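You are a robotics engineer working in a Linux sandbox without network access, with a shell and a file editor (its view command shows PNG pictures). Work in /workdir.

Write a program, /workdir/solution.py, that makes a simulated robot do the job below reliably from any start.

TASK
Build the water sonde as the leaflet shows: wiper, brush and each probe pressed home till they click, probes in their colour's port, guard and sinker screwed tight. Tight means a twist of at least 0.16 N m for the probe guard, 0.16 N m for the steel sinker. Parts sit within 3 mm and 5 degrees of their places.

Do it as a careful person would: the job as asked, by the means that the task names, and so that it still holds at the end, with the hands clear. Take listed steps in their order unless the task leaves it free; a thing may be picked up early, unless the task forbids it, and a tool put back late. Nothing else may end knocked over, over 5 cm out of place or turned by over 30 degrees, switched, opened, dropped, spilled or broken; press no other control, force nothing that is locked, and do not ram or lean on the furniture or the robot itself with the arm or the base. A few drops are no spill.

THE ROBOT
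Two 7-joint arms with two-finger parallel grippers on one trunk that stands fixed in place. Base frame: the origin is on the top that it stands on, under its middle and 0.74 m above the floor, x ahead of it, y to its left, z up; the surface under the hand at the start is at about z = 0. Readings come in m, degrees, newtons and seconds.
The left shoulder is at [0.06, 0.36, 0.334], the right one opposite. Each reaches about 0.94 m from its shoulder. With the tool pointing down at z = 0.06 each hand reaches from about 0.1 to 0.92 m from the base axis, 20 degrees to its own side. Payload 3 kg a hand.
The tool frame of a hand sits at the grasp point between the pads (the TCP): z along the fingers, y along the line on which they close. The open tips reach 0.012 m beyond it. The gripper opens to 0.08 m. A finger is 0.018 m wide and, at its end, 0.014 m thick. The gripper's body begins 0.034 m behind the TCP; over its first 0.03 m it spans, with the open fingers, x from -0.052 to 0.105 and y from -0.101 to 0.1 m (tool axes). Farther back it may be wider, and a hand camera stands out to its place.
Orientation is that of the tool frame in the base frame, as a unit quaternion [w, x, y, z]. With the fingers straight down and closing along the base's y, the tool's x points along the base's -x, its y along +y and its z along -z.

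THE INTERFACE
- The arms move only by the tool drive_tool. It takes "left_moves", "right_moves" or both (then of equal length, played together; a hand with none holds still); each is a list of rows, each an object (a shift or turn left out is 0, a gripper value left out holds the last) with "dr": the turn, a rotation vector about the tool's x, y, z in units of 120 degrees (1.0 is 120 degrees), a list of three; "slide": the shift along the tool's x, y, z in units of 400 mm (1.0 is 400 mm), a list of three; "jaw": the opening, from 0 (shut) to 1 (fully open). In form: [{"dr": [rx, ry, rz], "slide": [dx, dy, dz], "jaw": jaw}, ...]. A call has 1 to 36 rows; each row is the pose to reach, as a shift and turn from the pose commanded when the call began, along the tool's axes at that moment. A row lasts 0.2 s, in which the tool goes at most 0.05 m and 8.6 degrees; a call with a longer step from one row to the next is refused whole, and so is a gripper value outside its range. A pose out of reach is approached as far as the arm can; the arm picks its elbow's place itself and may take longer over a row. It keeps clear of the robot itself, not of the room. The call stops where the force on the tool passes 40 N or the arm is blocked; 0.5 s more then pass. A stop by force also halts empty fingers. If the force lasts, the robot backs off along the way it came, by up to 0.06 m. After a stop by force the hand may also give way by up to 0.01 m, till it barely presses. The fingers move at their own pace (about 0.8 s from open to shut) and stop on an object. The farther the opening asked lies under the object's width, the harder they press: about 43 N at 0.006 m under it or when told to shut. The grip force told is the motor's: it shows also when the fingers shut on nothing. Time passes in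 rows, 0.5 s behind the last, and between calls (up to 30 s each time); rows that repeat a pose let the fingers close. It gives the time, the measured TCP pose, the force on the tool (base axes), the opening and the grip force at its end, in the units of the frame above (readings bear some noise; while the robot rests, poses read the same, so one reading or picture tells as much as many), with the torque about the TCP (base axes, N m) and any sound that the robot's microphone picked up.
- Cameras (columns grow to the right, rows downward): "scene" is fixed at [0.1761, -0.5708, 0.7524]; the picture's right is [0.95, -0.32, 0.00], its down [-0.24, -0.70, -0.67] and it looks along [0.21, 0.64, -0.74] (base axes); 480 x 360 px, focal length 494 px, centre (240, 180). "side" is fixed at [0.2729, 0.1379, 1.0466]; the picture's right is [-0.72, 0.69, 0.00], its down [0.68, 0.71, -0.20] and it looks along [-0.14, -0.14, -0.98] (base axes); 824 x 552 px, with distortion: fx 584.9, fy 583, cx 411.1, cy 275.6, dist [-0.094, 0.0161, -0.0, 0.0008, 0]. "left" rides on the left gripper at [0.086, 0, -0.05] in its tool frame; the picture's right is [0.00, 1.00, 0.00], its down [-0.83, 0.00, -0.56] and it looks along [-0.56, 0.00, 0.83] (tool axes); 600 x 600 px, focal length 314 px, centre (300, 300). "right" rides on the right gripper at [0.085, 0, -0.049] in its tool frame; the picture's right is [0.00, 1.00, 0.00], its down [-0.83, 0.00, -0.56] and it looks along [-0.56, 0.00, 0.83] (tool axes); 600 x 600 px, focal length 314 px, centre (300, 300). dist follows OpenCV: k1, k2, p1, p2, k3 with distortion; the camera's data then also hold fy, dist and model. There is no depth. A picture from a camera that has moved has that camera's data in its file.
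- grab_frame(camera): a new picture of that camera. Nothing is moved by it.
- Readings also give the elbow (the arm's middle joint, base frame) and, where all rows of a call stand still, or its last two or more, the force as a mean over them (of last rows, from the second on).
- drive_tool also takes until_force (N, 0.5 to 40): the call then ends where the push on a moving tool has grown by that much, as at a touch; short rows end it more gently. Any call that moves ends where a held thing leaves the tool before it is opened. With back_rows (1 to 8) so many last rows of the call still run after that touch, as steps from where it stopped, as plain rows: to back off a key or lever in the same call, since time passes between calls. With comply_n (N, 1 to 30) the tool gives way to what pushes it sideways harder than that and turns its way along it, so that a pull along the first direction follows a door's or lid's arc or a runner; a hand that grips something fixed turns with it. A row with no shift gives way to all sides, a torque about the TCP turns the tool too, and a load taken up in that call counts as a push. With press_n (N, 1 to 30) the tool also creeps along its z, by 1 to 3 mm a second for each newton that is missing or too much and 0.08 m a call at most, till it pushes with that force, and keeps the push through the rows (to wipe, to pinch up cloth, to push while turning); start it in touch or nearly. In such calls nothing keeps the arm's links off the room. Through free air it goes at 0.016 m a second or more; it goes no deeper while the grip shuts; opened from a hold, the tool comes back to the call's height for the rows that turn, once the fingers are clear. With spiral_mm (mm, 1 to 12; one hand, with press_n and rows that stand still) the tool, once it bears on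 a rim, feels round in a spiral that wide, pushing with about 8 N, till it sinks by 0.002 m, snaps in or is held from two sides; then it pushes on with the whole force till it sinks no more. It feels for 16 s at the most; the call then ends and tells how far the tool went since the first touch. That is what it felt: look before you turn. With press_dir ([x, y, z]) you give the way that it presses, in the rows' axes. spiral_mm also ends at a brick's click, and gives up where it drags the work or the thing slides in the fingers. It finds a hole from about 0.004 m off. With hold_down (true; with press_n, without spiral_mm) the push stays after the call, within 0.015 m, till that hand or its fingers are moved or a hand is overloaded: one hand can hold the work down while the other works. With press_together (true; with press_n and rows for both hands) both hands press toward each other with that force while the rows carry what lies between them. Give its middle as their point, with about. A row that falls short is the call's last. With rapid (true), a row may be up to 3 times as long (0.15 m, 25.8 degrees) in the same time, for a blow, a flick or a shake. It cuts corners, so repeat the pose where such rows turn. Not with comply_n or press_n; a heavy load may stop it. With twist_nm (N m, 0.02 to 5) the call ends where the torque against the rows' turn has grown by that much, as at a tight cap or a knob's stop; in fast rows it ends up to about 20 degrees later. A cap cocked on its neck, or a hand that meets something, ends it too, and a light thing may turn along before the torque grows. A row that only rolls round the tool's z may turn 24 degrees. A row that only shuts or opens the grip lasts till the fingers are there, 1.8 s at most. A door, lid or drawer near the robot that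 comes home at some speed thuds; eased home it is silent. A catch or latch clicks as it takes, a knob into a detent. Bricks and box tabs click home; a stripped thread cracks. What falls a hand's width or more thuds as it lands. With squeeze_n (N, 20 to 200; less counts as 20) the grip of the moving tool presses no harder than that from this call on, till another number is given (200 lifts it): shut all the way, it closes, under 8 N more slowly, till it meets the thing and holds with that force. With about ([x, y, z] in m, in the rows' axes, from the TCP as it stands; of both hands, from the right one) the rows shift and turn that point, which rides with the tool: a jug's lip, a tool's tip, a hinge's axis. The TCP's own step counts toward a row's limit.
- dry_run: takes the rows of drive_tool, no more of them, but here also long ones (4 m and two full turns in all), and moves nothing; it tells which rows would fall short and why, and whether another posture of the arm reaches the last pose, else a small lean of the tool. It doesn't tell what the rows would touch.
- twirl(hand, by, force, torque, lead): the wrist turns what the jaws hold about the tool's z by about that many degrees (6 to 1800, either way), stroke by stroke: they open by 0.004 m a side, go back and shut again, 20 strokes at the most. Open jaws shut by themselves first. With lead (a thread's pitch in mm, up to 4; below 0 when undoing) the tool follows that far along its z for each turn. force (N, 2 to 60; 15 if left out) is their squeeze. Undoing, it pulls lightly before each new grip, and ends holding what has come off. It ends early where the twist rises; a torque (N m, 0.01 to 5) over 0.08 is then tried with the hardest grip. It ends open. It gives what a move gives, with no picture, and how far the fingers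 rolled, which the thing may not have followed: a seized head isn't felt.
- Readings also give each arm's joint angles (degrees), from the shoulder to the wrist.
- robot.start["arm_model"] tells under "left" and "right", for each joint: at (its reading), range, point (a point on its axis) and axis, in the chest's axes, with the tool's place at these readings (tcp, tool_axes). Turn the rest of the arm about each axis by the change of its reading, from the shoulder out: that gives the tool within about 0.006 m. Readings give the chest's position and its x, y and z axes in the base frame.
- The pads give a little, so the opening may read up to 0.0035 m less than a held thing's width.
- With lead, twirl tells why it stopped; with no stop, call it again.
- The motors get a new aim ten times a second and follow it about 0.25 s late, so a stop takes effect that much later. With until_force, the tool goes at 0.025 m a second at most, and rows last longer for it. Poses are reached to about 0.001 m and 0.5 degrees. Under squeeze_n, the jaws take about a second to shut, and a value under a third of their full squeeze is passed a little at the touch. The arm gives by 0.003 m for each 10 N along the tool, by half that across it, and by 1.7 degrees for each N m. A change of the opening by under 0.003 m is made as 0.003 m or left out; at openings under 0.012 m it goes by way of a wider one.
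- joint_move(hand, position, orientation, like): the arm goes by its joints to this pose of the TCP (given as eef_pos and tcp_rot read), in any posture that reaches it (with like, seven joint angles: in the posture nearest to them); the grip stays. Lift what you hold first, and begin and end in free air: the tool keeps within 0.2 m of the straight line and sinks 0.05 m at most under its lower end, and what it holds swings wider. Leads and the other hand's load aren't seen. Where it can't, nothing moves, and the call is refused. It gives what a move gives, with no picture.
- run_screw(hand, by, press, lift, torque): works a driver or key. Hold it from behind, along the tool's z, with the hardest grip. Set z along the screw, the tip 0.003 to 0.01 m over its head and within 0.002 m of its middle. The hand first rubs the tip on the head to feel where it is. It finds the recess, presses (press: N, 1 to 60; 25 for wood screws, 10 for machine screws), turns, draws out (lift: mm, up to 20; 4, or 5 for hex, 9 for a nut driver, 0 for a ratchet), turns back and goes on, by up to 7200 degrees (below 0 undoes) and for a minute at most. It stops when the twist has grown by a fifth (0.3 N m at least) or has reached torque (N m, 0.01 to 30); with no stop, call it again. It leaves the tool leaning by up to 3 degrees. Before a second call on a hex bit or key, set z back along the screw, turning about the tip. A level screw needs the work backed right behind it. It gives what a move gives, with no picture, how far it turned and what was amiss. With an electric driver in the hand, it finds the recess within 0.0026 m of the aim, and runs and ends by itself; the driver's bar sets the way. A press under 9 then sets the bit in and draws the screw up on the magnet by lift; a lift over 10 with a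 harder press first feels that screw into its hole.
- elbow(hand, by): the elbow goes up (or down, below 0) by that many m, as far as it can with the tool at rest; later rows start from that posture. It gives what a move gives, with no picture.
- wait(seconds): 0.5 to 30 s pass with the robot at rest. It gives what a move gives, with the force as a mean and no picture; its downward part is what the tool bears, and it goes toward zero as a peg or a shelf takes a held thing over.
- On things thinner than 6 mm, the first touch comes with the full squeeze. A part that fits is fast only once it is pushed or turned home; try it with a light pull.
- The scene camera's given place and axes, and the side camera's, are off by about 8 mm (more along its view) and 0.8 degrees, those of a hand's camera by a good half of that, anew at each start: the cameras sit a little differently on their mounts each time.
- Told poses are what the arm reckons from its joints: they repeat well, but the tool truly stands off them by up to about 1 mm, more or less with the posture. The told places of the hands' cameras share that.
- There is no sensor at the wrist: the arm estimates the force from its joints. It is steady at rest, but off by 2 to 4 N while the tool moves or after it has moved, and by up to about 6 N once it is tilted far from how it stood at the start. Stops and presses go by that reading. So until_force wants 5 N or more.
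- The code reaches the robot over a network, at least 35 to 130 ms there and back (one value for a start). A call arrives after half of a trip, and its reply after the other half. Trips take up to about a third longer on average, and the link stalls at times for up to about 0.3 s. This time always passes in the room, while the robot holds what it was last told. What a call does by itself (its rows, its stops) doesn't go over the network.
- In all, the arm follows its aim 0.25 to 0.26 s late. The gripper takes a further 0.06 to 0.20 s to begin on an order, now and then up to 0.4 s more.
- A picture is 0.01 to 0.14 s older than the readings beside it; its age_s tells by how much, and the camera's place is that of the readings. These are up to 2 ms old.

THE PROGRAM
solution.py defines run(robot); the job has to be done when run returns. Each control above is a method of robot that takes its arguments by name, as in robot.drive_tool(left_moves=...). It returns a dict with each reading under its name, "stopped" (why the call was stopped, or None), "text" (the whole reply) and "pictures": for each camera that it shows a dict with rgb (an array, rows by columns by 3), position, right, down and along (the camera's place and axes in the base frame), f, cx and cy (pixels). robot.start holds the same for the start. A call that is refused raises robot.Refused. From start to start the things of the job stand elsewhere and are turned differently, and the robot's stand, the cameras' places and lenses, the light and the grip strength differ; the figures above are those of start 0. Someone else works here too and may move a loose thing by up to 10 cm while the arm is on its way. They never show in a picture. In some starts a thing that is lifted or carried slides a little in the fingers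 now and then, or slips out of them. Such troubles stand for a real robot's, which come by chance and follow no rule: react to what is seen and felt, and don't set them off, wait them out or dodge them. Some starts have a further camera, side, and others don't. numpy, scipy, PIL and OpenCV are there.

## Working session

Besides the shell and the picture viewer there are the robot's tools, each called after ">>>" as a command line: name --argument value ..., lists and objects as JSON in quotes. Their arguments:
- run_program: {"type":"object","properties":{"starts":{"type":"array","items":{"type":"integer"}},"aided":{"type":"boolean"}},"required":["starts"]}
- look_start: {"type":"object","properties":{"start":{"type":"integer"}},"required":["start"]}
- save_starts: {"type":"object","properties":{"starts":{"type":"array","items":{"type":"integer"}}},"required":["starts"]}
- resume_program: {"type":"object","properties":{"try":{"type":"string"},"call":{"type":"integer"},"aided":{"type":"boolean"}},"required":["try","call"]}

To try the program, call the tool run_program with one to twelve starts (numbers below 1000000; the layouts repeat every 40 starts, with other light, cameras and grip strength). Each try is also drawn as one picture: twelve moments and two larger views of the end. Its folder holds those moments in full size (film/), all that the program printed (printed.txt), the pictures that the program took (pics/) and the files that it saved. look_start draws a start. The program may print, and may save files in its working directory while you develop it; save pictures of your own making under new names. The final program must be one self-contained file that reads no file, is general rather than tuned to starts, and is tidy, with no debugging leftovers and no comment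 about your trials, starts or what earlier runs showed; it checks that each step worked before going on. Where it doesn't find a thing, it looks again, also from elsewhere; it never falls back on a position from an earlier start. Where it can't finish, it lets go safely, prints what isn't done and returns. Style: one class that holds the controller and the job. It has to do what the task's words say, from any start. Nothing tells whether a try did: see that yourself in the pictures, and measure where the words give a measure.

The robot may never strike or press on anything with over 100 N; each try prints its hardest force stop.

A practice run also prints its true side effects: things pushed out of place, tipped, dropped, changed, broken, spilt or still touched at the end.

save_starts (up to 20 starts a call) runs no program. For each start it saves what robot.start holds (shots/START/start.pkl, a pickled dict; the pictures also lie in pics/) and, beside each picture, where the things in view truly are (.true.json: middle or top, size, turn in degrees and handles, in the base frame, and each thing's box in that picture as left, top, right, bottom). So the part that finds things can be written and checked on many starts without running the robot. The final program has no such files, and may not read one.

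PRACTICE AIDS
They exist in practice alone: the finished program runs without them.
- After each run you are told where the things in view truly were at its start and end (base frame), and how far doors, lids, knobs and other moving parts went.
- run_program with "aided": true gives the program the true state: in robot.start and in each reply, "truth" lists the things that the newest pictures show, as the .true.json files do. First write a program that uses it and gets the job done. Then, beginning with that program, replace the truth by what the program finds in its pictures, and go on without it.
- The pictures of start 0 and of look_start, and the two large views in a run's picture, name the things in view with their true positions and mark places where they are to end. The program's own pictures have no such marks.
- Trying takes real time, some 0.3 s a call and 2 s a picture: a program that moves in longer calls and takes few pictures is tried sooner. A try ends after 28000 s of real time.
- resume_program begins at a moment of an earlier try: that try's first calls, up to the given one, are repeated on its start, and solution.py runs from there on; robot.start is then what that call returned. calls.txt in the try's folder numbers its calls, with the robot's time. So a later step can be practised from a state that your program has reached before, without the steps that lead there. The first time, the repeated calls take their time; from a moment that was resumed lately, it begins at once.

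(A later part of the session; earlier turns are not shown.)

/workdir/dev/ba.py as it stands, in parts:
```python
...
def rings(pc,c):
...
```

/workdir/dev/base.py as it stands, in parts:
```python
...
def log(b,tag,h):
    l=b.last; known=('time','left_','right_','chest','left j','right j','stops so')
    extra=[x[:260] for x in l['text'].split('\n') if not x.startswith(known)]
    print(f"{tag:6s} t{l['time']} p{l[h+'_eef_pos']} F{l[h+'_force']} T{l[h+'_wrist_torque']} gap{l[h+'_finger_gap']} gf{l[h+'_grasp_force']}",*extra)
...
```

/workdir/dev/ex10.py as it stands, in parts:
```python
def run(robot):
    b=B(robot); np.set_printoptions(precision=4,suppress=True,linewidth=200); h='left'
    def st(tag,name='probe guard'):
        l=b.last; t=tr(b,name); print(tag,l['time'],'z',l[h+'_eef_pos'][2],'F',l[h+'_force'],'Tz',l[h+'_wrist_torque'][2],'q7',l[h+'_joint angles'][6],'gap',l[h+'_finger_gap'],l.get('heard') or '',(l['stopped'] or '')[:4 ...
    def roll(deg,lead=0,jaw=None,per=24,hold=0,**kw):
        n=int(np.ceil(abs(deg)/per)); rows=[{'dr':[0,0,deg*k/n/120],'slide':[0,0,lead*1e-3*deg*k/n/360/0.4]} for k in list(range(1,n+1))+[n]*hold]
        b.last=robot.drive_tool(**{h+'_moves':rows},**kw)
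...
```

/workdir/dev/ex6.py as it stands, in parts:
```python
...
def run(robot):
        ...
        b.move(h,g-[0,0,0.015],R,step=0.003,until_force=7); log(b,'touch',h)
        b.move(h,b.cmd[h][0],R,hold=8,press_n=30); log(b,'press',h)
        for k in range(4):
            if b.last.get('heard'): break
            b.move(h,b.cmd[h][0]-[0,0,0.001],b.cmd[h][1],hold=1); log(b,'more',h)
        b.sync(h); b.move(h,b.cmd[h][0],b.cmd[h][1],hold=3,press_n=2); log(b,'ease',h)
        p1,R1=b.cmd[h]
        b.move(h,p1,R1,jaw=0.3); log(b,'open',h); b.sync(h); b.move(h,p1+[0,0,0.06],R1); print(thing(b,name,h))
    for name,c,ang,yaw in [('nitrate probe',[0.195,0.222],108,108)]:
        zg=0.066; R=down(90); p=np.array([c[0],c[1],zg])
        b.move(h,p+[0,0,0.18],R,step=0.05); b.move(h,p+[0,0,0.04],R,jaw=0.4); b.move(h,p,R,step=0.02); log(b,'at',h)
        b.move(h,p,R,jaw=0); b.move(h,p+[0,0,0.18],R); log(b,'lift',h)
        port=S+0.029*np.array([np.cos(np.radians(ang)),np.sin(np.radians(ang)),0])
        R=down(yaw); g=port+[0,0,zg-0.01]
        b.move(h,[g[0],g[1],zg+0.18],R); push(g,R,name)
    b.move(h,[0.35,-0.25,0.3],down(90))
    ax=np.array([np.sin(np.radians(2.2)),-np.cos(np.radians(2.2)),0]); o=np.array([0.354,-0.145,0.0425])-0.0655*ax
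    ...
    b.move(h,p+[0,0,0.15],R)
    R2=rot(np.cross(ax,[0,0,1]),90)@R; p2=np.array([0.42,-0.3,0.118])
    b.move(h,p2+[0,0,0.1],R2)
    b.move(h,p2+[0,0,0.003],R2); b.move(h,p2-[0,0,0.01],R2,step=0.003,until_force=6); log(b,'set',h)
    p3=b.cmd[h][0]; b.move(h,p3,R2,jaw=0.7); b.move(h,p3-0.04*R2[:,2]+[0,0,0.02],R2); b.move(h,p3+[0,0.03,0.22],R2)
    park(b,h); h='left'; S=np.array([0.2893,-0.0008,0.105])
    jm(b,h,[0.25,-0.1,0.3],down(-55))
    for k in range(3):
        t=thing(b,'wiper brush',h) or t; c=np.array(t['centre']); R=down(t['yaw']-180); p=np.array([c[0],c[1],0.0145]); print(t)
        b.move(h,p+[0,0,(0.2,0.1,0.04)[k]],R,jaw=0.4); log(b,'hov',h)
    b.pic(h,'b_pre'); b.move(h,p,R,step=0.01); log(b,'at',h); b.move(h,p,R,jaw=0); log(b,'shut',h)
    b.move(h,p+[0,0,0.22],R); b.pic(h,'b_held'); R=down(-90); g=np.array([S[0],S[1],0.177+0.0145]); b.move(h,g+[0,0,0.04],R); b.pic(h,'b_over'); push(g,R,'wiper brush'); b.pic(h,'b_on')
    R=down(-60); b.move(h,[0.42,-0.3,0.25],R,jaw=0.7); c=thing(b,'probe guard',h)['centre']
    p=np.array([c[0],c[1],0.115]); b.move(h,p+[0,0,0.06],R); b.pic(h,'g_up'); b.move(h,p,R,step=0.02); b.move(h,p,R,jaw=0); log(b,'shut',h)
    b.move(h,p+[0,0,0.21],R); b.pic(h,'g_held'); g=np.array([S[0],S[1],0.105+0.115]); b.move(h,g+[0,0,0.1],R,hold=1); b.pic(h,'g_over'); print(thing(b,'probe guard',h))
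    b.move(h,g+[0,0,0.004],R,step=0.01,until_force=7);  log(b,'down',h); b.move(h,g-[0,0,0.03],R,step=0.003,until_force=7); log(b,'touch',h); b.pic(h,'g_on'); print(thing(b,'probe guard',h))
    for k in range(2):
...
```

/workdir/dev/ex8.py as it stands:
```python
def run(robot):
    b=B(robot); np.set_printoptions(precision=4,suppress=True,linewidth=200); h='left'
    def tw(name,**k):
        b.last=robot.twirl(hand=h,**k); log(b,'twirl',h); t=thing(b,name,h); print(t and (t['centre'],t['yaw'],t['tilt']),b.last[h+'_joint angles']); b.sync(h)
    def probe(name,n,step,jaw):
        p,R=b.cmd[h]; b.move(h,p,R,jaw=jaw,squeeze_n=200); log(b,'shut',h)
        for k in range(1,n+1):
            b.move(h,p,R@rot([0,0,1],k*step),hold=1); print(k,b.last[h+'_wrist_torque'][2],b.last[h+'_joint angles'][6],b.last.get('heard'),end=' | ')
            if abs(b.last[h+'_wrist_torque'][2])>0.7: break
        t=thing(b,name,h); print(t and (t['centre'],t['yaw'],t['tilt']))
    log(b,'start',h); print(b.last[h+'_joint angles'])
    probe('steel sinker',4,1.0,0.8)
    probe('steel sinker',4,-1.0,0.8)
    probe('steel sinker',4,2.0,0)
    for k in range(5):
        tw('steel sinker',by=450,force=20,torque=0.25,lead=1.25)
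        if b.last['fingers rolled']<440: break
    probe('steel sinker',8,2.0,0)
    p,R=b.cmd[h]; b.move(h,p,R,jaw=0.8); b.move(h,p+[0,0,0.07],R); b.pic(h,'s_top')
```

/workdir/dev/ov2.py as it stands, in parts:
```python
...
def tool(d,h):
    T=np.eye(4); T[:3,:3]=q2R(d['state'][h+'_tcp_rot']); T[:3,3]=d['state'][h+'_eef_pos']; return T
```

```bash
cd /workdir; cat > src/head.py <<'EOF'
"""Builds the water sonde: wiper, five probes, brush, guard and sinker, in the leaflet's order.

The hand cameras find every thing by matching a model of it, and calibrate themselves on the
sonde's port rings. Each part is looked at again just before it is taken and while it is held,
is seated by touch, and is checked by its click, its height or its twist.
Poses are 4x4 matrices in the base frame; lengths are in metres and angles in degrees.
"""

import itertools
from types import SimpleNamespace as Record

import cv2
import numpy as np
from numpy.linalg import inv, norm
from scipy.optimize import least_squares, minimize
from scipy.spatial.transform import Rotation

X, Y, Z = range(3)


def shift(x=0.0, y=0.0, z=0.0):
    pose = np.eye(4)
    pose[:3, 3] = x, y, z
    return pose


def turn(axis, degrees):
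    """The rotation about X, Y or Z; an array of angles gives an array of rotations."""
    angle = np.radians(degrees)
    i, j = (axis + 1) % 3, (axis + 2) % 3
    pose = np.zeros(np.shape(angle) + (4, 4)) + np.eye(4)
    pose[..., i, i] = pose[..., j, j] = np.cos(angle)
    pose[..., j, i], pose[..., i, j] = np.sin(angle), -np.sin(angle)
    return pose


def motion(vector):
    """The pose made of a shift and a rotation vector in radians."""
    pose = shift(*vector[:3])
    pose[:3, :3] = cv2.Rodrigues(np.array(vector[3:], float))[0]
    return pose


def spin_of(pose):
    return Rotation.from_matrix(pose[:3, :3]).as_rotvec(degrees=True)


def place(pose, points):
    return np.asarray(points) @ pose[:3, :3].T + pose[:3, 3]


def bearing(vector):
    return np.degrees(np.arctan2(vector[1], vector[0]))


def wrap(degrees, middle=0.0):
    return (degrees - middle + 180) % 360 - 180 + middle


def pointing(position, yaw, tilt=0.0):
    """A tool pose with the fingers down, tipped by tilt away from the hand's camera."""
    return shift(*position) @ turn(Z, yaw) @ turn(Y, 180 - tilt)


def yaw_and_tilt(tool):
    yaw = bearing(tool[:2, Y]) - 90
    ahead = turn(Z, -yaw)[:3, :3] @ tool[:3, Z]
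    return yaw, bearing((-ahead[Z], ahead[X]))


def piece(bottom, top, radius, weight=0.0, half=None):
    """An upright prism with rounded corners. Its weight tells how it looks: above 0 it shows
    the thing's cue, below 0 it does not, 0 leaves that open, and None is never drawn."""
    half = np.array(half or (radius, radius))
    angles = np.radians(np.arange(7.5, 360, 15))
    around = np.c_[np.cos(angles), np.sin(angles)]
    rim = np.sign(around) * (half - radius) + radius * around
    corners = np.vstack([np.c_[rim, np.full(len(rim), z)] for z in (bottom, top)])
    return Record(bottom=bottom, top=top, radius=radius, half=half, weight=weight, corners=corners)


def box_skin(low, high, spacing=0.014):
    """Points spread over the faces of a box."""
    axes = [np.linspace(a, b, int(abs(b - a) / spacing) + 2) for a, b in zip(low, high)]
    points = np.array(list(itertools.product(*axes)))
    return points[(np.isclose(points, low) | np.isclose(points, high)).any(axis=1)]


def on_side(radius, length):
    """The pose of a thing that lies on its side with its middle over the origin."""
    return shift(-length / 2, 0, radius) @ turn(Y, 90)


# The robot. The left arm reads its odd joints mirrored.
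SHOULDERS = {"left": np.array([0.06, 0.36, 0.334]), "right": np.array([0.06, -0.36, 0.334])}
MIRROR = {"left": np.array([-1, 1, -1, 1, -1, 1, -1]), "right": np.ones(7)}
UPPER_ARM, FOREARM, WRIST = np.array([[0.0825, 0, 0.316], [-0.0825, 0, 0.384], [-0.088, 0, 0.207]])
LIMITS = np.array([[-164, 164], [-99, 99], [-164, 164], [6, 174], [-164, 164], [-33, 179], [-209, 119]])
PARKED = np.array([60, 0, -100, 100, 0, 80, 0])
FULL_OPENING, TIP, PAD = 0.08, 0.012, 0.009
FINGER = [np.array([(x, y, z) for x in (-PAD, PAD) for y, z in outline]) for outline in (
    [(0, 0.010), (0.015, 0.010), (0.015, -0.006), (0, -0.006)],
    [(0.008, -0.006), (0.016, -0.006), (0.027, -0.022), (0.013, -0.022)],
    [(0.013, -0.022), (0.027, -0.022), (0.027, -0.036), (0.006, -0.036), (0.006, -0.029)])]
PALM = np.vstack([box_skin((-0.032, -0.101, -0.11), (0.032, 0.101, -0.034)),
                  box_skin((-0.052, -0.03, -0.10), (-0.032, 0.03, -0.04)),
                  box_skin((0.045, -0.022, -0.085), (0.105, 0.022, -0.04))])
FIXTURES = [(shift(), [piece(0, 0.095, 0.02, half=(0.07, 0.05)), piece(0, 1.2, 0.01, half=(0.04, 0.025))])]
FIXTURES += [(shift(*shoulder[:2]), [piece(0, 0.42, 0.075)]) for shoulder in SHOULDERS.values()]

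# The job. A part's origin is the middle of its foot, and z is up once it is built in.
HUES = {"red": 2, "yellow": 42, "green": 133, "blue": 224, "purple": 272, "orange": 18}
COLOURS = ("purple", "red", "yellow", "green", "blue")
HEAD, PORT_CIRCLE, RACK_PITCH, RACK_FOOT, LEAFLET_LEAN = 0.105, 0.029, 0.05, 0.010, 30.0
UPRIGHT = np.eye(4)


def part(cue, pieces, rests, grip, width, home, entry, lead=0.0, symmetry=0):
    """grip: height of the grasp on the part; home: height of its foot when built in; entry: how
    far above that it meets its seat; lead: its thread's pitch; symmetry: 0 if it is round."""
    return Record(cue=cue, pieces=pieces, rests=rests, grip=grip, width=width, home=home,
                  entry=entry, lead=lead, symmetry=symmetry)


PARTS = {"wiper": part(
    "edges", [piece(0, 0.012, 0.004), piece(0.012, 0.074, 0.0075, 1), piece(0.074, 0.084, 0.003, 1)],
    [shift(z=RACK_FOOT), on_side(0.0075, 0.084)], 0.062, 0.015, 0.093, 0.012)}
PARTS.update({f"{colour} probe": part(
    colour, [piece(0, 0.012, 0.004, -1), piece(0.012, 0.016, 0.007, -1), piece(0.016, 0.064, 0.007, 1),
             piece(0.064, 0.071, 0.007, -1), piece(0.071, 0.074, 0.0055, -1)],
    [shift(z=RACK_FOOT), on_side(0.007, 0.080)], 0.056, 0.014, 0.093, 0.012) for colour in COLOURS})
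PARTS["brush"] = part(
    "orange", [piece(0, 0.006, 0.001, -1, (0.033, 0.004)), piece(0.006, 0.015, 0.001, 1, (0.034, 0.006)),
               piece(0.006, 0.0155, 0.007, 1)],
    [UPRIGHT], 0.0145, 0.014, 0.168, 0.009, symmetry=180)
PARTS["guard"] = part(
    "dark", [piece(0, 0.020, 0.0425, 0.7), piece(0.020, 0.095, 0.0425, 0.25), piece(0.095, 0.101, 0.0425, 1),
             piece(0.101, 0.119, 0.016, 2), piece(0.119, 0.131, 0.004)],
    [UPRIGHT, on_side(0.0425, 0.11)], 0.118, 0.0315, 0.0955, 0.0095, lead=0.0015)
PARTS["sinker"] = part(
    "edges", [piece(0, 0.0205, 0.021, 1), piece(0.0205, 0.022, 0.0195, 1)],
    [UPRIGHT], 0.016, 0.042, 0.214, 0.0125, lead=0.00125)

MODELS = dict(PARTS)
MODELS.update({f"{colour} ring": Record(
    cue=colour, pieces=[piece(0, 0.0001, 0.008, 1), piece(0.0001, 0.0002, 0.005, -1)],
    rests=[shift(z=HEAD)], symmetry=0) for colour in COLOURS})
MODELS["sonde"] = Record(pieces=[piece(0, 0.006, 0.002, half=(0.06, 0.06)), piece(0.006, 0.035, 0.05),
                                 piece(0.006, 0.035, 0.005, None, (0.075, 0.025)), piece(0.035, HEAD, 0.039)])
MODELS["rack"] = Record(pieces=[piece(0, 0.022, 0.001, half=(0.075, 0.05))])
MODELS["leaflet"] = Record(
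    cue="cream", pieces=[piece(0, 0.305, 0.001, 1, (0.002, 0.21))], rests=[turn(Y, LEAFLET_LEAN)], symmetry=360)

TIGHT, TIGHTEN_TO = 0.16, 0.4
HOVER = 0.05
ATTEMPTS = 6
EOF
cat > src/see.py <<'EOF'

    # ---------------------------------------------------------------- seeing

    def look(self):
        """Takes a picture with the working hand's camera."""
        picture = self.robot.grab_frame(camera=self.hand)["pictures"][self.hand]
        return self.make_view(picture, self.hand, self.read("finger_gap"))

    @staticmethod
    def told_camera(picture):
        pose = shift(*picture["position"])
        axes = np.column_stack([picture["right"], picture["down"], picture["along"]])
        pose[:3, :3] = Rotation.from_matrix(axes).as_matrix()
        return pose

    def make_view(self, picture, hand, gap):
        """A picture without colour cast, with the fingers masked and the table's brightness mapped."""
        told = self.told_camera(picture)
        view = Record(hand=hand, told=told, tool=told @ inv(self.mounts[hand]), f=picture["f"],
                      centre=np.array([picture["cx"], picture["cy"]]) - 0.5, cues={})
        rgb = cv2.GaussianBlur(picture["rgb"].astype(np.float32), (0, 0), 0.7) + 2
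        hidden = np.zeros(rgb.shape[:2], np.uint8)
        palm = np.array([(x, y, -0.0325) for x in (-0.032, 0.032) for y in (-0.101, 0.101)])
        for points in self.fingers(gap) + [palm]:
            outline = self.project(view, place(view.tool, points))
            cv2.fillConvexPoly(hidden, cv2.convexHull(outline.round().astype(np.int32)), 1)
        margin = 5 if hand in self.seats else 25
        view.clear = cv2.dilate(hidden, np.ones((margin, margin), np.uint8)) == 0

        grey = rgb.mean(axis=2)
        plain = view.clear & (np.abs(grey - cv2.blur(grey, (9, 9))) < 0.04 * grey)
        plain &= (grey > 0.6 * np.median(grey[plain])) & (rgb.max(axis=2) < 250)
        cast = self.casts.setdefault(hand, np.median(rgb[plain] / grey[plain, None], axis=0))
        view.rgb = rgb / cast
        view.grey = view.rgb.mean(axis=2)
        share = plain.astype(np.float32)
        view.light = ((cv2.blur(share * view.grey, (151, 151)) + 0.02 * np.median(view.grey[plain]))
                      / (cv2.blur(share, (151, 151)) + 0.02))
        return view

    def camera(self, view):
        return view.told @ self.corrections[view.hand]

    def project(self, view, points):
        local = place(inv(self.camera(view)), points)
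        return local[..., :2] / np.maximum(local[..., 2:], 0.005) * view.f + view.centre

    @staticmethod
    def sample(image, pixels):
        return cv2.remap(image, pixels.astype(np.float32), None, cv2.INTER_LINEAR)

    @staticmethod
    def cue(view, name):
        """Where the view shows a colour: 1 for yes, -1 for no and 0 behind the fingers.
        The cue 'edges' is the gradient of the log brightness instead."""
        if name not in view.cues:
            red, green, blue = cv2.split(view.rgb)
            if name == "edges":
                level = cv2.GaussianBlur(np.log(view.grey + 0.1 * view.light), (0, 0), 0.8)
                view.cues[name] = np.dstack(np.gradient(level)[::-1]) * view.clear[..., None]
                return view.cues[name]
            if name == "dark":
                value = (0.45 - view.grey / view.light) / 0.12
            elif name == "cream":
                warmth = cv2.blur((red - blue) / (red + blue), (3, 3))
                value = np.minimum((warmth - 0.022) / 0.012, (view.grey / view.light - 0.6) / 0.1)
                value = cv2.morphologyEx(value, cv2.MORPH_CLOSE, np.ones((5, 5), np.uint8))
            else:
                chroma = (red - (green + blue) / 2 + 0.866j * (green - blue)) * np.exp(-1j * np.radians(HUES[name]))
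                strength = (chroma.real - 2 * np.abs(chroma.imag)).astype(np.float32)
                peak = cv2.dilate(strength, np.ones((5, 5), np.uint8))
                value = 4 * strength / np.maximum(peak, 0.35 * view.grey + 0.06 * view.light) - 2
            view.cues[name] = (np.clip(value, -1, 1) * view.clear).astype(np.float32)
        return view.cues[name]

    def outlines(self, view, model, pose):
        """The pieces of a model as (weight, polygon in the picture), from far to near."""
        height = place(inv(pose), self.camera(view)[:3, 3])[Z]
        drawn = [p for p in model.pieces if p.weight is not None]
        drawn.sort(key=lambda p: -abs(height - (p.bottom + p.top) / 2))
        pixels = self.project(view, place(pose, [p.corners for p in drawn])).astype(np.float32)
        return [(p.weight, cv2.convexHull(corners)[:, 0]) for p, corners in zip(drawn, pixels)]

    def matcher(self, view, name, pose, reach):
        """A function that rates from 0 to 1 how well poses within reach of this one fit the view."""
        model = MODELS[name]
        cue = self.cue(view, model.cue)
        eye = self.camera(view)[:3, 3]
        distance = norm(pose[:3, 3] - eye)

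        def by_edges(trial):
            values = []
            for weight, outline in self.outlines(view, model, trial):
                if weight > 0:
                    loop = np.vstack([outline, outline[:1]])
                    along = np.r_[0, np.cumsum(norm(np.diff(loop, axis=0), axis=1))]
                    stops = np.linspace(0, along[-1], 48, endpoint=False)
                    points = np.column_stack([np.interp(stops, along, side) for side in loop.T])
                    tangent = np.roll(points, -1, axis=0) - np.roll(points, 1, axis=0)
                    tangent /= norm(tangent, axis=1, keepdims=True) + 1e-9
                    slope = self.sample(cue, points[None])[0]
                    across = np.abs(slope[:, 0] * tangent[:, 1] - slope[:, 1] * tangent[:, 0])
                    lengthwise = np.abs((slope * tangent).sum(axis=1))
                    values.append(np.mean((across - lengthwise) / (across + lengthwise + 0.03)))
            return np.mean(values)

        if model.cue == "edges":
            return by_edges

        pixels = np.vstack([outline for _, outline in self.outlines(view, model, pose)])
        band = 2 + 0.08 * np.ptp(pixels, axis=0).min()
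        border = band + reach * view.f / distance
        corner = pixels.min(axis=0) - border
        extent = pixels.max(axis=0) + border - corner
        scale = min(4, 220 / extent.max())
        size = tuple(int(side) + 1 for side in extent * scale)
        window = cv2.warpAffine(cue, np.c_[scale * np.eye(2), -scale * corner], size)

        def polygon(outline):
            return np.round((outline - corner) * scale * 16).astype(np.int32)

        for other, where in self.things.items():
            if other != name and norm(where[:2, 3] - eye[:2]) < norm(pose[:2, 3] - eye[:2]) and other != "rack":
                for _, outline in self.outlines(view, self.model(other), where):
                    cv2.fillConvexPoly(window, polygon(outline), 0, shift=4)

        def by_area(trial):
            canvas = np.zeros(window.shape, np.float32)
            polygons = [(weight, polygon(outline)) for weight, outline in self.outlines(view, model, trial)]
            cv2.polylines(canvas, [points for _, points in polygons], True, -1, int(2 * band * scale) + 1, shift=4)
            for weight, points in polygons:
                cv2.fillConvexPoly(canvas, points, weight, shift=4)
            inside, outside = np.maximum(canvas, 0), np.maximum(-canvas, 0)
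            return (np.vdot(inside, window) / (inside.sum() + 1) - np.vdot(outside, window) / (outside.sum() + 1)) / 2

        return by_area

    @staticmethod
    def model(name):
        return MODELS[name if name in MODELS else name.split()[0]]

    def fit(self, name, pose, views, reach, pivot=None, freedoms=None, stiffness=0.0):
        """Refines a pose against the views and returns (rating, pose). The pose moves by the listed
        freedoms (three shifts, three turns) of the pivot frame; by default it slides on the table."""
        model = MODELS[name]
        corners = np.vstack([p.corners for p in model.pieces])
        if pivot is None:
            pivot = shift(*place(pose, corners).mean(axis=0))
            freedoms = [0, 1] if pose[Z, Z] > 0.99 and not model.symmetry else [0, 1, 5]
        units = np.where(np.array(freedoms) < 3, 1, 2 / np.ptp(corners, axis=0).max())
        matchers = [self.matcher(view, name, pose, 2 * reach) for view in views]
        local = inv(pivot) @ pose

        def moved(values):
            vector = np.zeros(6)
            vector[freedoms] = values * units
            return pivot @ motion(vector) @ local

        def loss(values):
            trial = moved(values)
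            return stiffness * (values @ values) - np.mean([match(trial) for match in matchers])

        count = len(freedoms)
        steps = np.linspace(-reach, reach, 9 if model.cue == "edges" else 3)
        values = min((np.r_[a, b, np.zeros(count - 2)] for a in steps for b in steps), key=loss)
        for size in (steps[1] - steps[0]) * np.array([0.5, 0.15]):
            simplex = values + np.vstack([np.zeros(count), size * np.eye(count)])
            result = minimize(loss, values, method="Nelder-Mead", options=dict(
                initial_simplex=simplex, xatol=size / 20, fatol=1, maxfev=50 * count))
            values = result.x
        return -result.fun, moved(values)

    @staticmethod
    def grid(centre, radius, step, height):
        offsets = np.arange(-radius, radius + step / 2, step)
        x, y = np.meshgrid(centre[X] + offsets, centre[Y] + offsets)
        return np.dstack([x, y, np.full_like(x, height)])

    @staticmethod
    def peaks(evidence, points, spacing, count):
        """The grid points of the highest local maxima."""
        kernel = np.ones((2 * int(spacing) + 3,) * 2, np.uint8)
        tops = (evidence >= cv2.dilate(evidence, kernel)) & (evidence > np.median(evidence) + 1e-3)
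        return points[tops][np.argsort(-evidence[tops])[:count]]

    def seeds(self, name, rest, views, centre, radius):
        """Places near the centre where the views agree that such a thing might lie."""
        model = MODELS[name]
        corners = place(rest, np.vstack([p.corners for p in model.pieces if p.weight and p.weight > 0]))
        size = np.sort(np.ptp(corners, axis=0))[1]
        if model.cue == "edges":
            step, face = 0.0015, model.pieces[-1]
            points = self.grid(centre, radius, step, corners[:, Z].max())
            evidence = np.zeros(points.shape[:2], np.float32)
            for view in views:
                level = self.sample(np.log(view.grey + 0.1 * view.light), self.project(view, points))
                slope = np.nan_to_num(np.dstack(np.gradient(level)[::-1]))
                for angle in np.radians(np.arange(0, 360, 20)):
                    ray = np.array([np.cos(angle), np.sin(angle)], np.float32)
                    across, lengthwise = np.abs(slope @ ray), np.abs(slope @ (ray[::-1] * np.float32([-1, 1])))
                    evidence += cv2.warpAffine((across - lengthwise) / (across + lengthwise + 0.03),
                                               np.c_[np.eye(2), -ray * face.radius / step], evidence.shape)
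        else:
            step = max(0.002, size / 20)
            points = self.grid(centre, radius, step, corners[:, Z].mean())
            evidence = np.mean([np.maximum(self.sample(self.cue(view, model.cue), self.project(view, points)), 0)
                                for view in views], axis=0)
            evidence = cv2.GaussianBlur(evidence ** 2, (0, 0), size / step / 3)
        evidence[(norm(points[..., :2] - centre[:2], axis=2) > radius) | (points[..., X] < 0)] = 0
        middle = corners.mean(axis=0)
        return [shift(*seed[:2]) for seed in self.peaks(evidence, points, size / step / 2, 12)
                if self.distance(seed[None], (name, "rack")).min() > 0 or name.endswith("ring")][:6], middle, size

    def find(self, name, views, centre, radius, rests=None):
        """The best (rating, pose) for a thing that rests within radius of the centre."""
        model, found = MODELS[name], [(0.0, None)]
        for rest in rests or model.rests:
            seeds, middle, size = self.seeds(name, rest, views, np.asarray(centre), radius)
            span = model.symmetry if rest[Z, Z] > 0.99 else 360
            reach = min(size / 3, 0.03)
            for seed in seeds:
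                poses = [seed @ turn(Z, yaw) @ shift(*-middle[:2]) @ rest for yaw in range(0, span or 1, 20)]
                ratings = [sum(self.matcher(view, name, pose, 0)(pose) for view in views) for pose in poses]
                tops = [k for k in np.argsort(ratings)[::-1]
                        if ratings[k] >= max(ratings[k - 1], ratings[(k + 1) % len(poses)])]
                found += [self.fit(name, poses[k], views, reach) for k in tops[:2]]
        return max(found, key=lambda result: result[0])
EOF
cat > dev/fake.py <<'EOF'
import sys,pickle,glob,time
import numpy as np
src=open('/workdir/src/head.py').read()+'''
class SondeBuilder:
    def __init__(self):
        self.things={}; self.seats={}; self.casts={}; self.corrections={h:np.eye(4) for h in SHOULDERS}; self.mounts={}
    @staticmethod
    def fingers(gap):
        return [(points + [0, gap / 2, 0]) * [1, side, 1] for points in FINGER for side in (1, -1)]
    def distance(self, points, skip=()):
        solids = FIXTURES + [(pose, self.model(name).pieces) for name, pose in self.things.items() if name not in skip]
        nearest = np.full(len(points), np.inf)
        for pose, pieces in solids:
            local = place(inv(pose), points)
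            for p in pieces:
                flat = np.abs(local[:, :2]) - p.half + p.radius
                side = norm(np.maximum(flat, 0), axis=1) + np.minimum(flat.max(axis=1), 0) - p.radius
                end = np.maximum(p.bottom - local[:, Z], local[:, Z] - p.top)
                nearest = np.minimum(nearest, np.where((side > 0) & (end > 0), np.hypot(side, end), np.maximum(side, end)))
        return nearest
'''+open('/workdir/src/see.py').read()
exec(compile(src,'src','exec'))
np.set_printoptions(precision=4,suppress=True,linewidth=200)
def load(b,f,h):
    d=pickle.load(open(f,'rb')); s=d['state']; w,x,y,z=s[h+'_tcp_rot']; T=shift(*s[h+'_eef_pos']); T[:3,:3]=Rotation.from_quat([x,y,z,w]).as_matrix()
    b.mounts.setdefault(h,inv(T)@b.told_camera(d['pic']))
    v=b.make_view(d['pic'],h,s[h+'_finger_gap']); v.truth=d['truth']; return v
def draw(b,view,items,s=2):
    im=np.clip(view.rgb[...,::-1]*170/np.median(view.light),0,255).astype(np.uint8); im[~view.clear]//=2; im=cv2.resize(im,None,fx=s,fy=s,interpolation=cv2.INTER_CUBIC)
    for n,p in items:
        if p is not None:
            for w,o in b.outlines(view,b.model(n),p): cv2.polylines(im,[np.round(((o+.5)*s-.5)*16).astype(np.int32)],True,(0,255,255),1,cv2.LINE_AA,4)
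    return im[::-1,::-1]
EOF
cat > dev/t1.py <<'EOF'
from fake import *
NM={'brush':'wiper brush','guard':'probe guard','sinker':'steel sinker','purple probe':'nitrate probe','leaflet':'leaflet'}
ims=[]
for s,ks in((42,(1,2,3)),(44,(1,2,3)),(48,(1,2,3)),(49,(0,1))):
    b=SondeBuilder(); V=[load(b,f'/workdir/runs/015_start{s}/v{k}.pkl','right') for k in ks]
    T=[t for v in V for t in v.truth]; c=[0.3,-0.53 if s==49 else 0]; items=[]
    for n in NM:
        t0=time.time(); q,p=b.find(n,V,[0.55,c[1]] if n=='leaflet' else c,0.25 if n=='leaflet' else 0.48); t=min((t for t in T if t['name']==NM[n]),key=lambda t:abs(t['centre'][1]-c[1]))
        mid=place(p,[0,0,0.0655 if n=='guard' else 0])
        print(s,n,round(q,2),mid[:2],(mid-t['centre'])[:2]*1e3,round(bearing(p[:2,Y])-90),t['yaw'],round(time.time()-t0,1)); items.append((n,p))
    ims.append(draw(b,V[1 if s!=49 else 0],items,s=1.4))
cv2.imwrite('/tmp/g.png',np.vstack([np.hstack(ims[:2]),np.hstack(ims[2:])]))
EOF
cd dev; python t1.py
```

```text
42 brush 0.51 [ 0.3643 -0.3783] [-2.7478 -0.3204] 50 -130.0 1.0
42 guard 0.64 [ 0.451  -0.0472] [-2.023   1.8352] -62 28.0 2.0
42 sinker 0.53 [ 0.2816 -0.2631] [-3.4371 -0.1151] 0 -150.0 0.6
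42 purple probe 0.24 [0.2142 0.1646] [-2.7976  2.6443] 0 -112.0 1.2
42 leaflet 0.14 [ 0.6789 -0.031 ] [  74.9234 -671.023 ] -72 -90.0 0.1
44 brush 0.53 [ 0.2897 -0.2895] [-2.3323  1.4744] -205 155.0 0.7
44 guard 0.51 [ 0.1835 -0.1681] [-1.5277  2.9096] -63 20.0 1.9
44 sinker 0.48 [ 0.3727 -0.2255] [-3.2995  1.5308] 0 84.0 0.6
44 purple probe 0.45 [0.3078 0.2896] [-2.1713 -0.389 ] 0 -87.0 1.7
44 leaflet 0.49 [0.4082 0.0418] [-102.8478    5.781 ] -5 -97.0 0.1
48 brush 0.79 [ 0.3289 -0.2225] [1.8527 1.4555] -209 -29.0 0.8
48 guard 0.3 [ 0.5261 -0.0018] [382.0703   4.1864] -181 -147.0 1.9
48 sinker 0.37 [ 0.494  -0.2201] [1.0354 1.9168] 0 -131.0 0.6
48 purple probe 0.39 [0.2936 0.2903] [1.6024 1.2932] 0 -120.0 1.3
48 leaflet 0.43 [0.4488 0.0456] [-155.2254 -694.4298] 2 -90.0 0.2
49 brush 0.78 [ 0.3879 -0.385 ] [ 4.8711 -2.9753] -250 -70.0 0.5
49 guard 0.47 [ 0.4247 -0.6777] [21.6694 10.3433] 7 -82.0 1.3
49 sinker 0.46 [ 0.2528 -0.6916] [4.7969 2.412 ] 0 115.0 0.4
49 purple probe 0.55 [ 0.2952 -0.2968] [ 6.1979 -2.7595] 0 -74.0 0.7Traceback (most recent call last):
  File "/workdir/dev/t1.py", line 8, in <module>
    t0=time.time(); q,p=b.find(n,V,[0.55,c[1]] if n=='leaflet' else c,0.25 if n=='leaflet' else 0.48); t=min((t for t in T if t['name']==NM[n]),key=lambda t:abs(t['centre'][1]-c[1]))
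                                                                                                         ~~~^^^^^^^^^^^^^^^^^^^^^^^^^^^^^^^^^^^^^^^^^^^^^^^^^^^^^^^^^^^^^^^^^^^^^^^^^^
ValueError: min() iterable argument is empty
```

```bash
cd /workdir; ls; ls src dev runs; cat src/head.py
```

```text
dev
mont.py
pics
runs
shots
solution.py
src
start0
tab.py
dev:
ba.py
base.py
crop.py
ex1.py
ex10.py
ex11.py
ex2.py
ex3.py
ex4.py
ex5.py
ex6.py
ex7.py
ex8.py
ex9.py
fake.py
grid.py
kin.py
ov.py
ov2.py
t1.py

runs:
002_start1
004_start0
005_start0
006_start0
007_start0
008_start0
009_start0
010_start0
011_start0
012_start0
013_start0
014_start0
015_start42
015_start44
015_start48
015_start49

src:
head.py
see.py
"""Builds the water sonde: wiper, five probes, brush, guard and sinker, in the leaflet's order.

The hand cameras find every thing by matching a model of it, and calibrate themselves on the
sonde's port rings. Each part is looked at again just before it is taken and while it is held,
is seated by touch, and is checked by its click, its height or its twist.
Poses are 4x4 matrices in the base frame; lengths are in metres and angles in degrees.
"""

import itertools
from types import SimpleNamespace as Record

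import cv2
import numpy as np
from numpy.linalg import inv, norm
from scipy.optimize import least_squares, minimize
from scipy.spatial.transform import Rotation

X, Y, Z = range(3)


def shift(x=0.0, y=0.0, z=0.0):
    pose = np.eye(4)
    pose[:3, 3] = x, y, z
    return pose


def turn(axis, degrees):
    """The rotation about X, Y or Z; an array of angles gives an array of rotations."""
    angle = np.radians(degrees)
    i, j = (axis + 1) % 3, (axis + 2) % 3
    pose = np.zeros(np.shape(angle) + (4, 4)) + np.eye(4)
    pose[..., i, i] = pose[..., j, j] = np.cos(angle)
    pose[..., j, i], pose[..., i, j] = np.sin(angle), -np.sin(angle)
    return pose


def motion(vector):
    """The pose made of a shift and a rotation vector in radians."""
    pose = shift(*vector[:3])
    pose[:3, :3] = cv2.Rodrigues(np.array(vector[3:], float))[0]
    return pose


def spin_of(pose):
    return Rotation.from_matrix(pose[:3, :3]).as_rotvec(degrees=True)


def place(pose, points):
    return np.asarray(points) @ pose[:3, :3].T + pose[:3, 3]


def bearing(vector):
    return np.degrees(np.arctan2(vector[1], vector[0]))


def wrap(degrees, middle=0.0):
    return (degrees - middle + 180) % 360 - 180 + middle


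def pointing(position, yaw, tilt=0.0):
    """A tool pose with the fingers down, tipped by tilt away from the hand's camera."""
    return shift(*position) @ turn(Z, yaw) @ turn(Y, 180 - tilt)


def yaw_and_tilt(tool):
    yaw = bearing(tool[:2, Y]) - 90
    ahead = turn(Z, -yaw)[:3, :3] @ tool[:3, Z]
    return yaw, bearing((-ahead[Z], ahead[X]))


def piece(bottom, top, radius, weight=0.0, half=None):
    """An upright prism with rounded corners. Its weight tells how it looks: above 0 it shows
    the thing's cue, below 0 it does not, 0 leaves that open, and None is never drawn."""
    half = np.array(half or (radius, radius))
    angles = np.radians(np.arange(7.5, 360, 15))
    around = np.c_[np.cos(angles), np.sin(angles)]
    rim = np.sign(around) * (half - radius) + radius * around
    corners = np.vstack([np.c_[rim, np.full(len(rim), z)] for z in (bottom, top)])
    return Record(bottom=bottom, top=top, radius=radius, half=half, weight=weight, corners=corners)


def box_skin(low, high, spacing=0.014):
    """Points spread over the faces of a box."""
    axes = [np.linspace(a, b, int(abs(b - a) / spacing) + 2) for a, b in zip(low, high)]
    points = np.array(list(itertools.product(*axes)))
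    return points[(np.isclose(points, low) | np.isclose(points, high)).any(axis=1)]


def on_side(radius, length):
    """The pose of a thing that lies on its side with its middle over the origin."""
    return shift(-length / 2, 0, radius) @ turn(Y, 90)


# The robot. The left arm reads its odd joints mirrored.
SHOULDERS = {"left": np.array([0.06, 0.36, 0.334]), "right": np.array([0.06, -0.36, 0.334])}
MIRROR = {"left": np.array([-1, 1, -1, 1, -1, 1, -1]), "right": np.ones(7)}
UPPER_ARM, FOREARM, WRIST = np.array([[0.0825, 0, 0.316], [-0.0825, 0, 0.384], [-0.088, 0, 0.207]])
LIMITS = np.array([[-164, 164], [-99, 99], [-164, 164], [6, 174], [-164, 164], [-33, 179], [-209, 119]])
PARKED = np.array([60, 0, -100, 100, 0, 80, 0])
FULL_OPENING, TIP, PAD = 0.08, 0.012, 0.009
FINGER = [np.array([(x, y, z) for x in (-PAD, PAD) for y, z in outline]) for outline in (
    [(0, 0.010), (0.015, 0.010), (0.015, -0.006), (0, -0.006)],
    [(0.008, -0.006), (0.016, -0.006), (0.027, -0.022), (0.013, -0.022)],
    [(0.013, -0.022), (0.027, -0.022), (0.027, -0.036), (0.006, -0.036), (0.006, -0.029)])]
PALM = np.vstack([box_skin((-0.032, -0.101, -0.11), (0.032, 0.101, -0.034)),
                  box_skin((-0.052, -0.03, -0.10), (-0.032, 0.03, -0.04)),
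                  box_skin((0.045, -0.022, -0.085), (0.105, 0.022, -0.04))])
FIXTURES = [(shift(), [piece(0, 0.095, 0.02, half=(0.07, 0.05)), piece(0, 1.2, 0.01, half=(0.04, 0.025))])]
FIXTURES += [(shift(*shoulder[:2]), [piece(0, 0.42, 0.075)]) for shoulder in SHOULDERS.values()]

# The job. A part's origin is the middle of its foot, and z is up once it is built in.
HUES = {"red": 2, "yellow": 42, "green": 133, "blue": 224, "purple": 272, "orange": 18}
COLOURS = ("purple", "red", "yellow", "green", "blue")
HEAD, PORT_CIRCLE, RACK_PITCH, RACK_FOOT, LEAFLET_LEAN = 0.105, 0.029, 0.05, 0.010, 30.0
UPRIGHT = np.eye(4)


def part(cue, pieces, rests, grip, width, home, entry, lead=0.0, symmetry=0):
    """grip: height of the grasp on the part; home: height of its foot when built in; entry: how
    far above that it meets its seat; lead: its thread's pitch; symmetry: 0 if it is round."""
    return Record(cue=cue, pieces=pieces, rests=rests, grip=grip, width=width, home=home,
                  entry=entry, lead=lead, symmetry=symmetry)


PARTS = {"wiper": part(
    "edges", [piece(0, 0.012, 0.004), piece(0.012, 0.074, 0.0075, 1), piece(0.074, 0.084, 0.003, 1)],
    [shift(z=RACK_FOOT), on_side(0.0075, 0.084)], 0.062, 0.015, 0.093, 0.012)}
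PARTS.update({f"{colour} probe": part(
    colour, [piece(0, 0.012, 0.004, -1), piece(0.012, 0.016, 0.007, -1), piece(0.016, 0.064, 0.007, 1),
             piece(0.064, 0.071, 0.007, -1), piece(0.071, 0.074, 0.0055, -1)],
    [shift(z=RACK_FOOT), on_side(0.007, 0.080)], 0.056, 0.014, 0.093, 0.012) for colour in COLOURS})
PARTS["brush"] = part(
    "orange", [piece(0, 0.006, 0.001, -1, (0.033, 0.004)), piece(0.006, 0.015, 0.001, 1, (0.034, 0.006)),
               piece(0.006, 0.0155, 0.007, 1)],
    [UPRIGHT], 0.0145, 0.014, 0.168, 0.009, symmetry=180)
PARTS["guard"] = part(
    "dark", [piece(0, 0.020, 0.0425, 0.7), piece(0.020, 0.095, 0.0425, 0.25), piece(0.095, 0.101, 0.0425, 1),
             piece(0.101, 0.119, 0.016, 2), piece(0.119, 0.131, 0.004)],
    [UPRIGHT, on_side(0.0425, 0.11)], 0.118, 0.0315, 0.0955, 0.0095, lead=0.0015)
PARTS["sinker"] = part(
    "edges", [piece(0, 0.0205, 0.021, 1), piece(0.0205, 0.022, 0.0195, 1)],
    [UPRIGHT], 0.016, 0.042, 0.214, 0.0125, lead=0.00125)

MODELS = dict(PARTS)
MODELS.update({f"{colour} ring": Record(
    cue=colour, pieces=[piece(0, 0.0001, 0.008, 1), piece(0.0001, 0.0002, 0.005, -1)],
    rests=[shift(z=HEAD)], symmetry=0) for colour in COLOURS})
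MODELS["sonde"] = Record(pieces=[piece(0, 0.006, 0.002, half=(0.06, 0.06)), piece(0.006, 0.035, 0.05),
                                 piece(0.006, 0.035, 0.005, None, (0.075, 0.025)), piece(0.035, HEAD, 0.039)])
MODELS["rack"] = Record(pieces=[piece(0, 0.022, 0.001, half=(0.075, 0.05))])
MODELS["leaflet"] = Record(
    cue="cream", pieces=[piece(0, 0.305, 0.001, 1, (0.002, 0.21))], rests=[turn(Y, LEAFLET_LEAN)], symmetry=360)

TIGHT, TIGHTEN_TO = 0.16, 0.4
HOVER = 0.05
ATTEMPTS = 6
```

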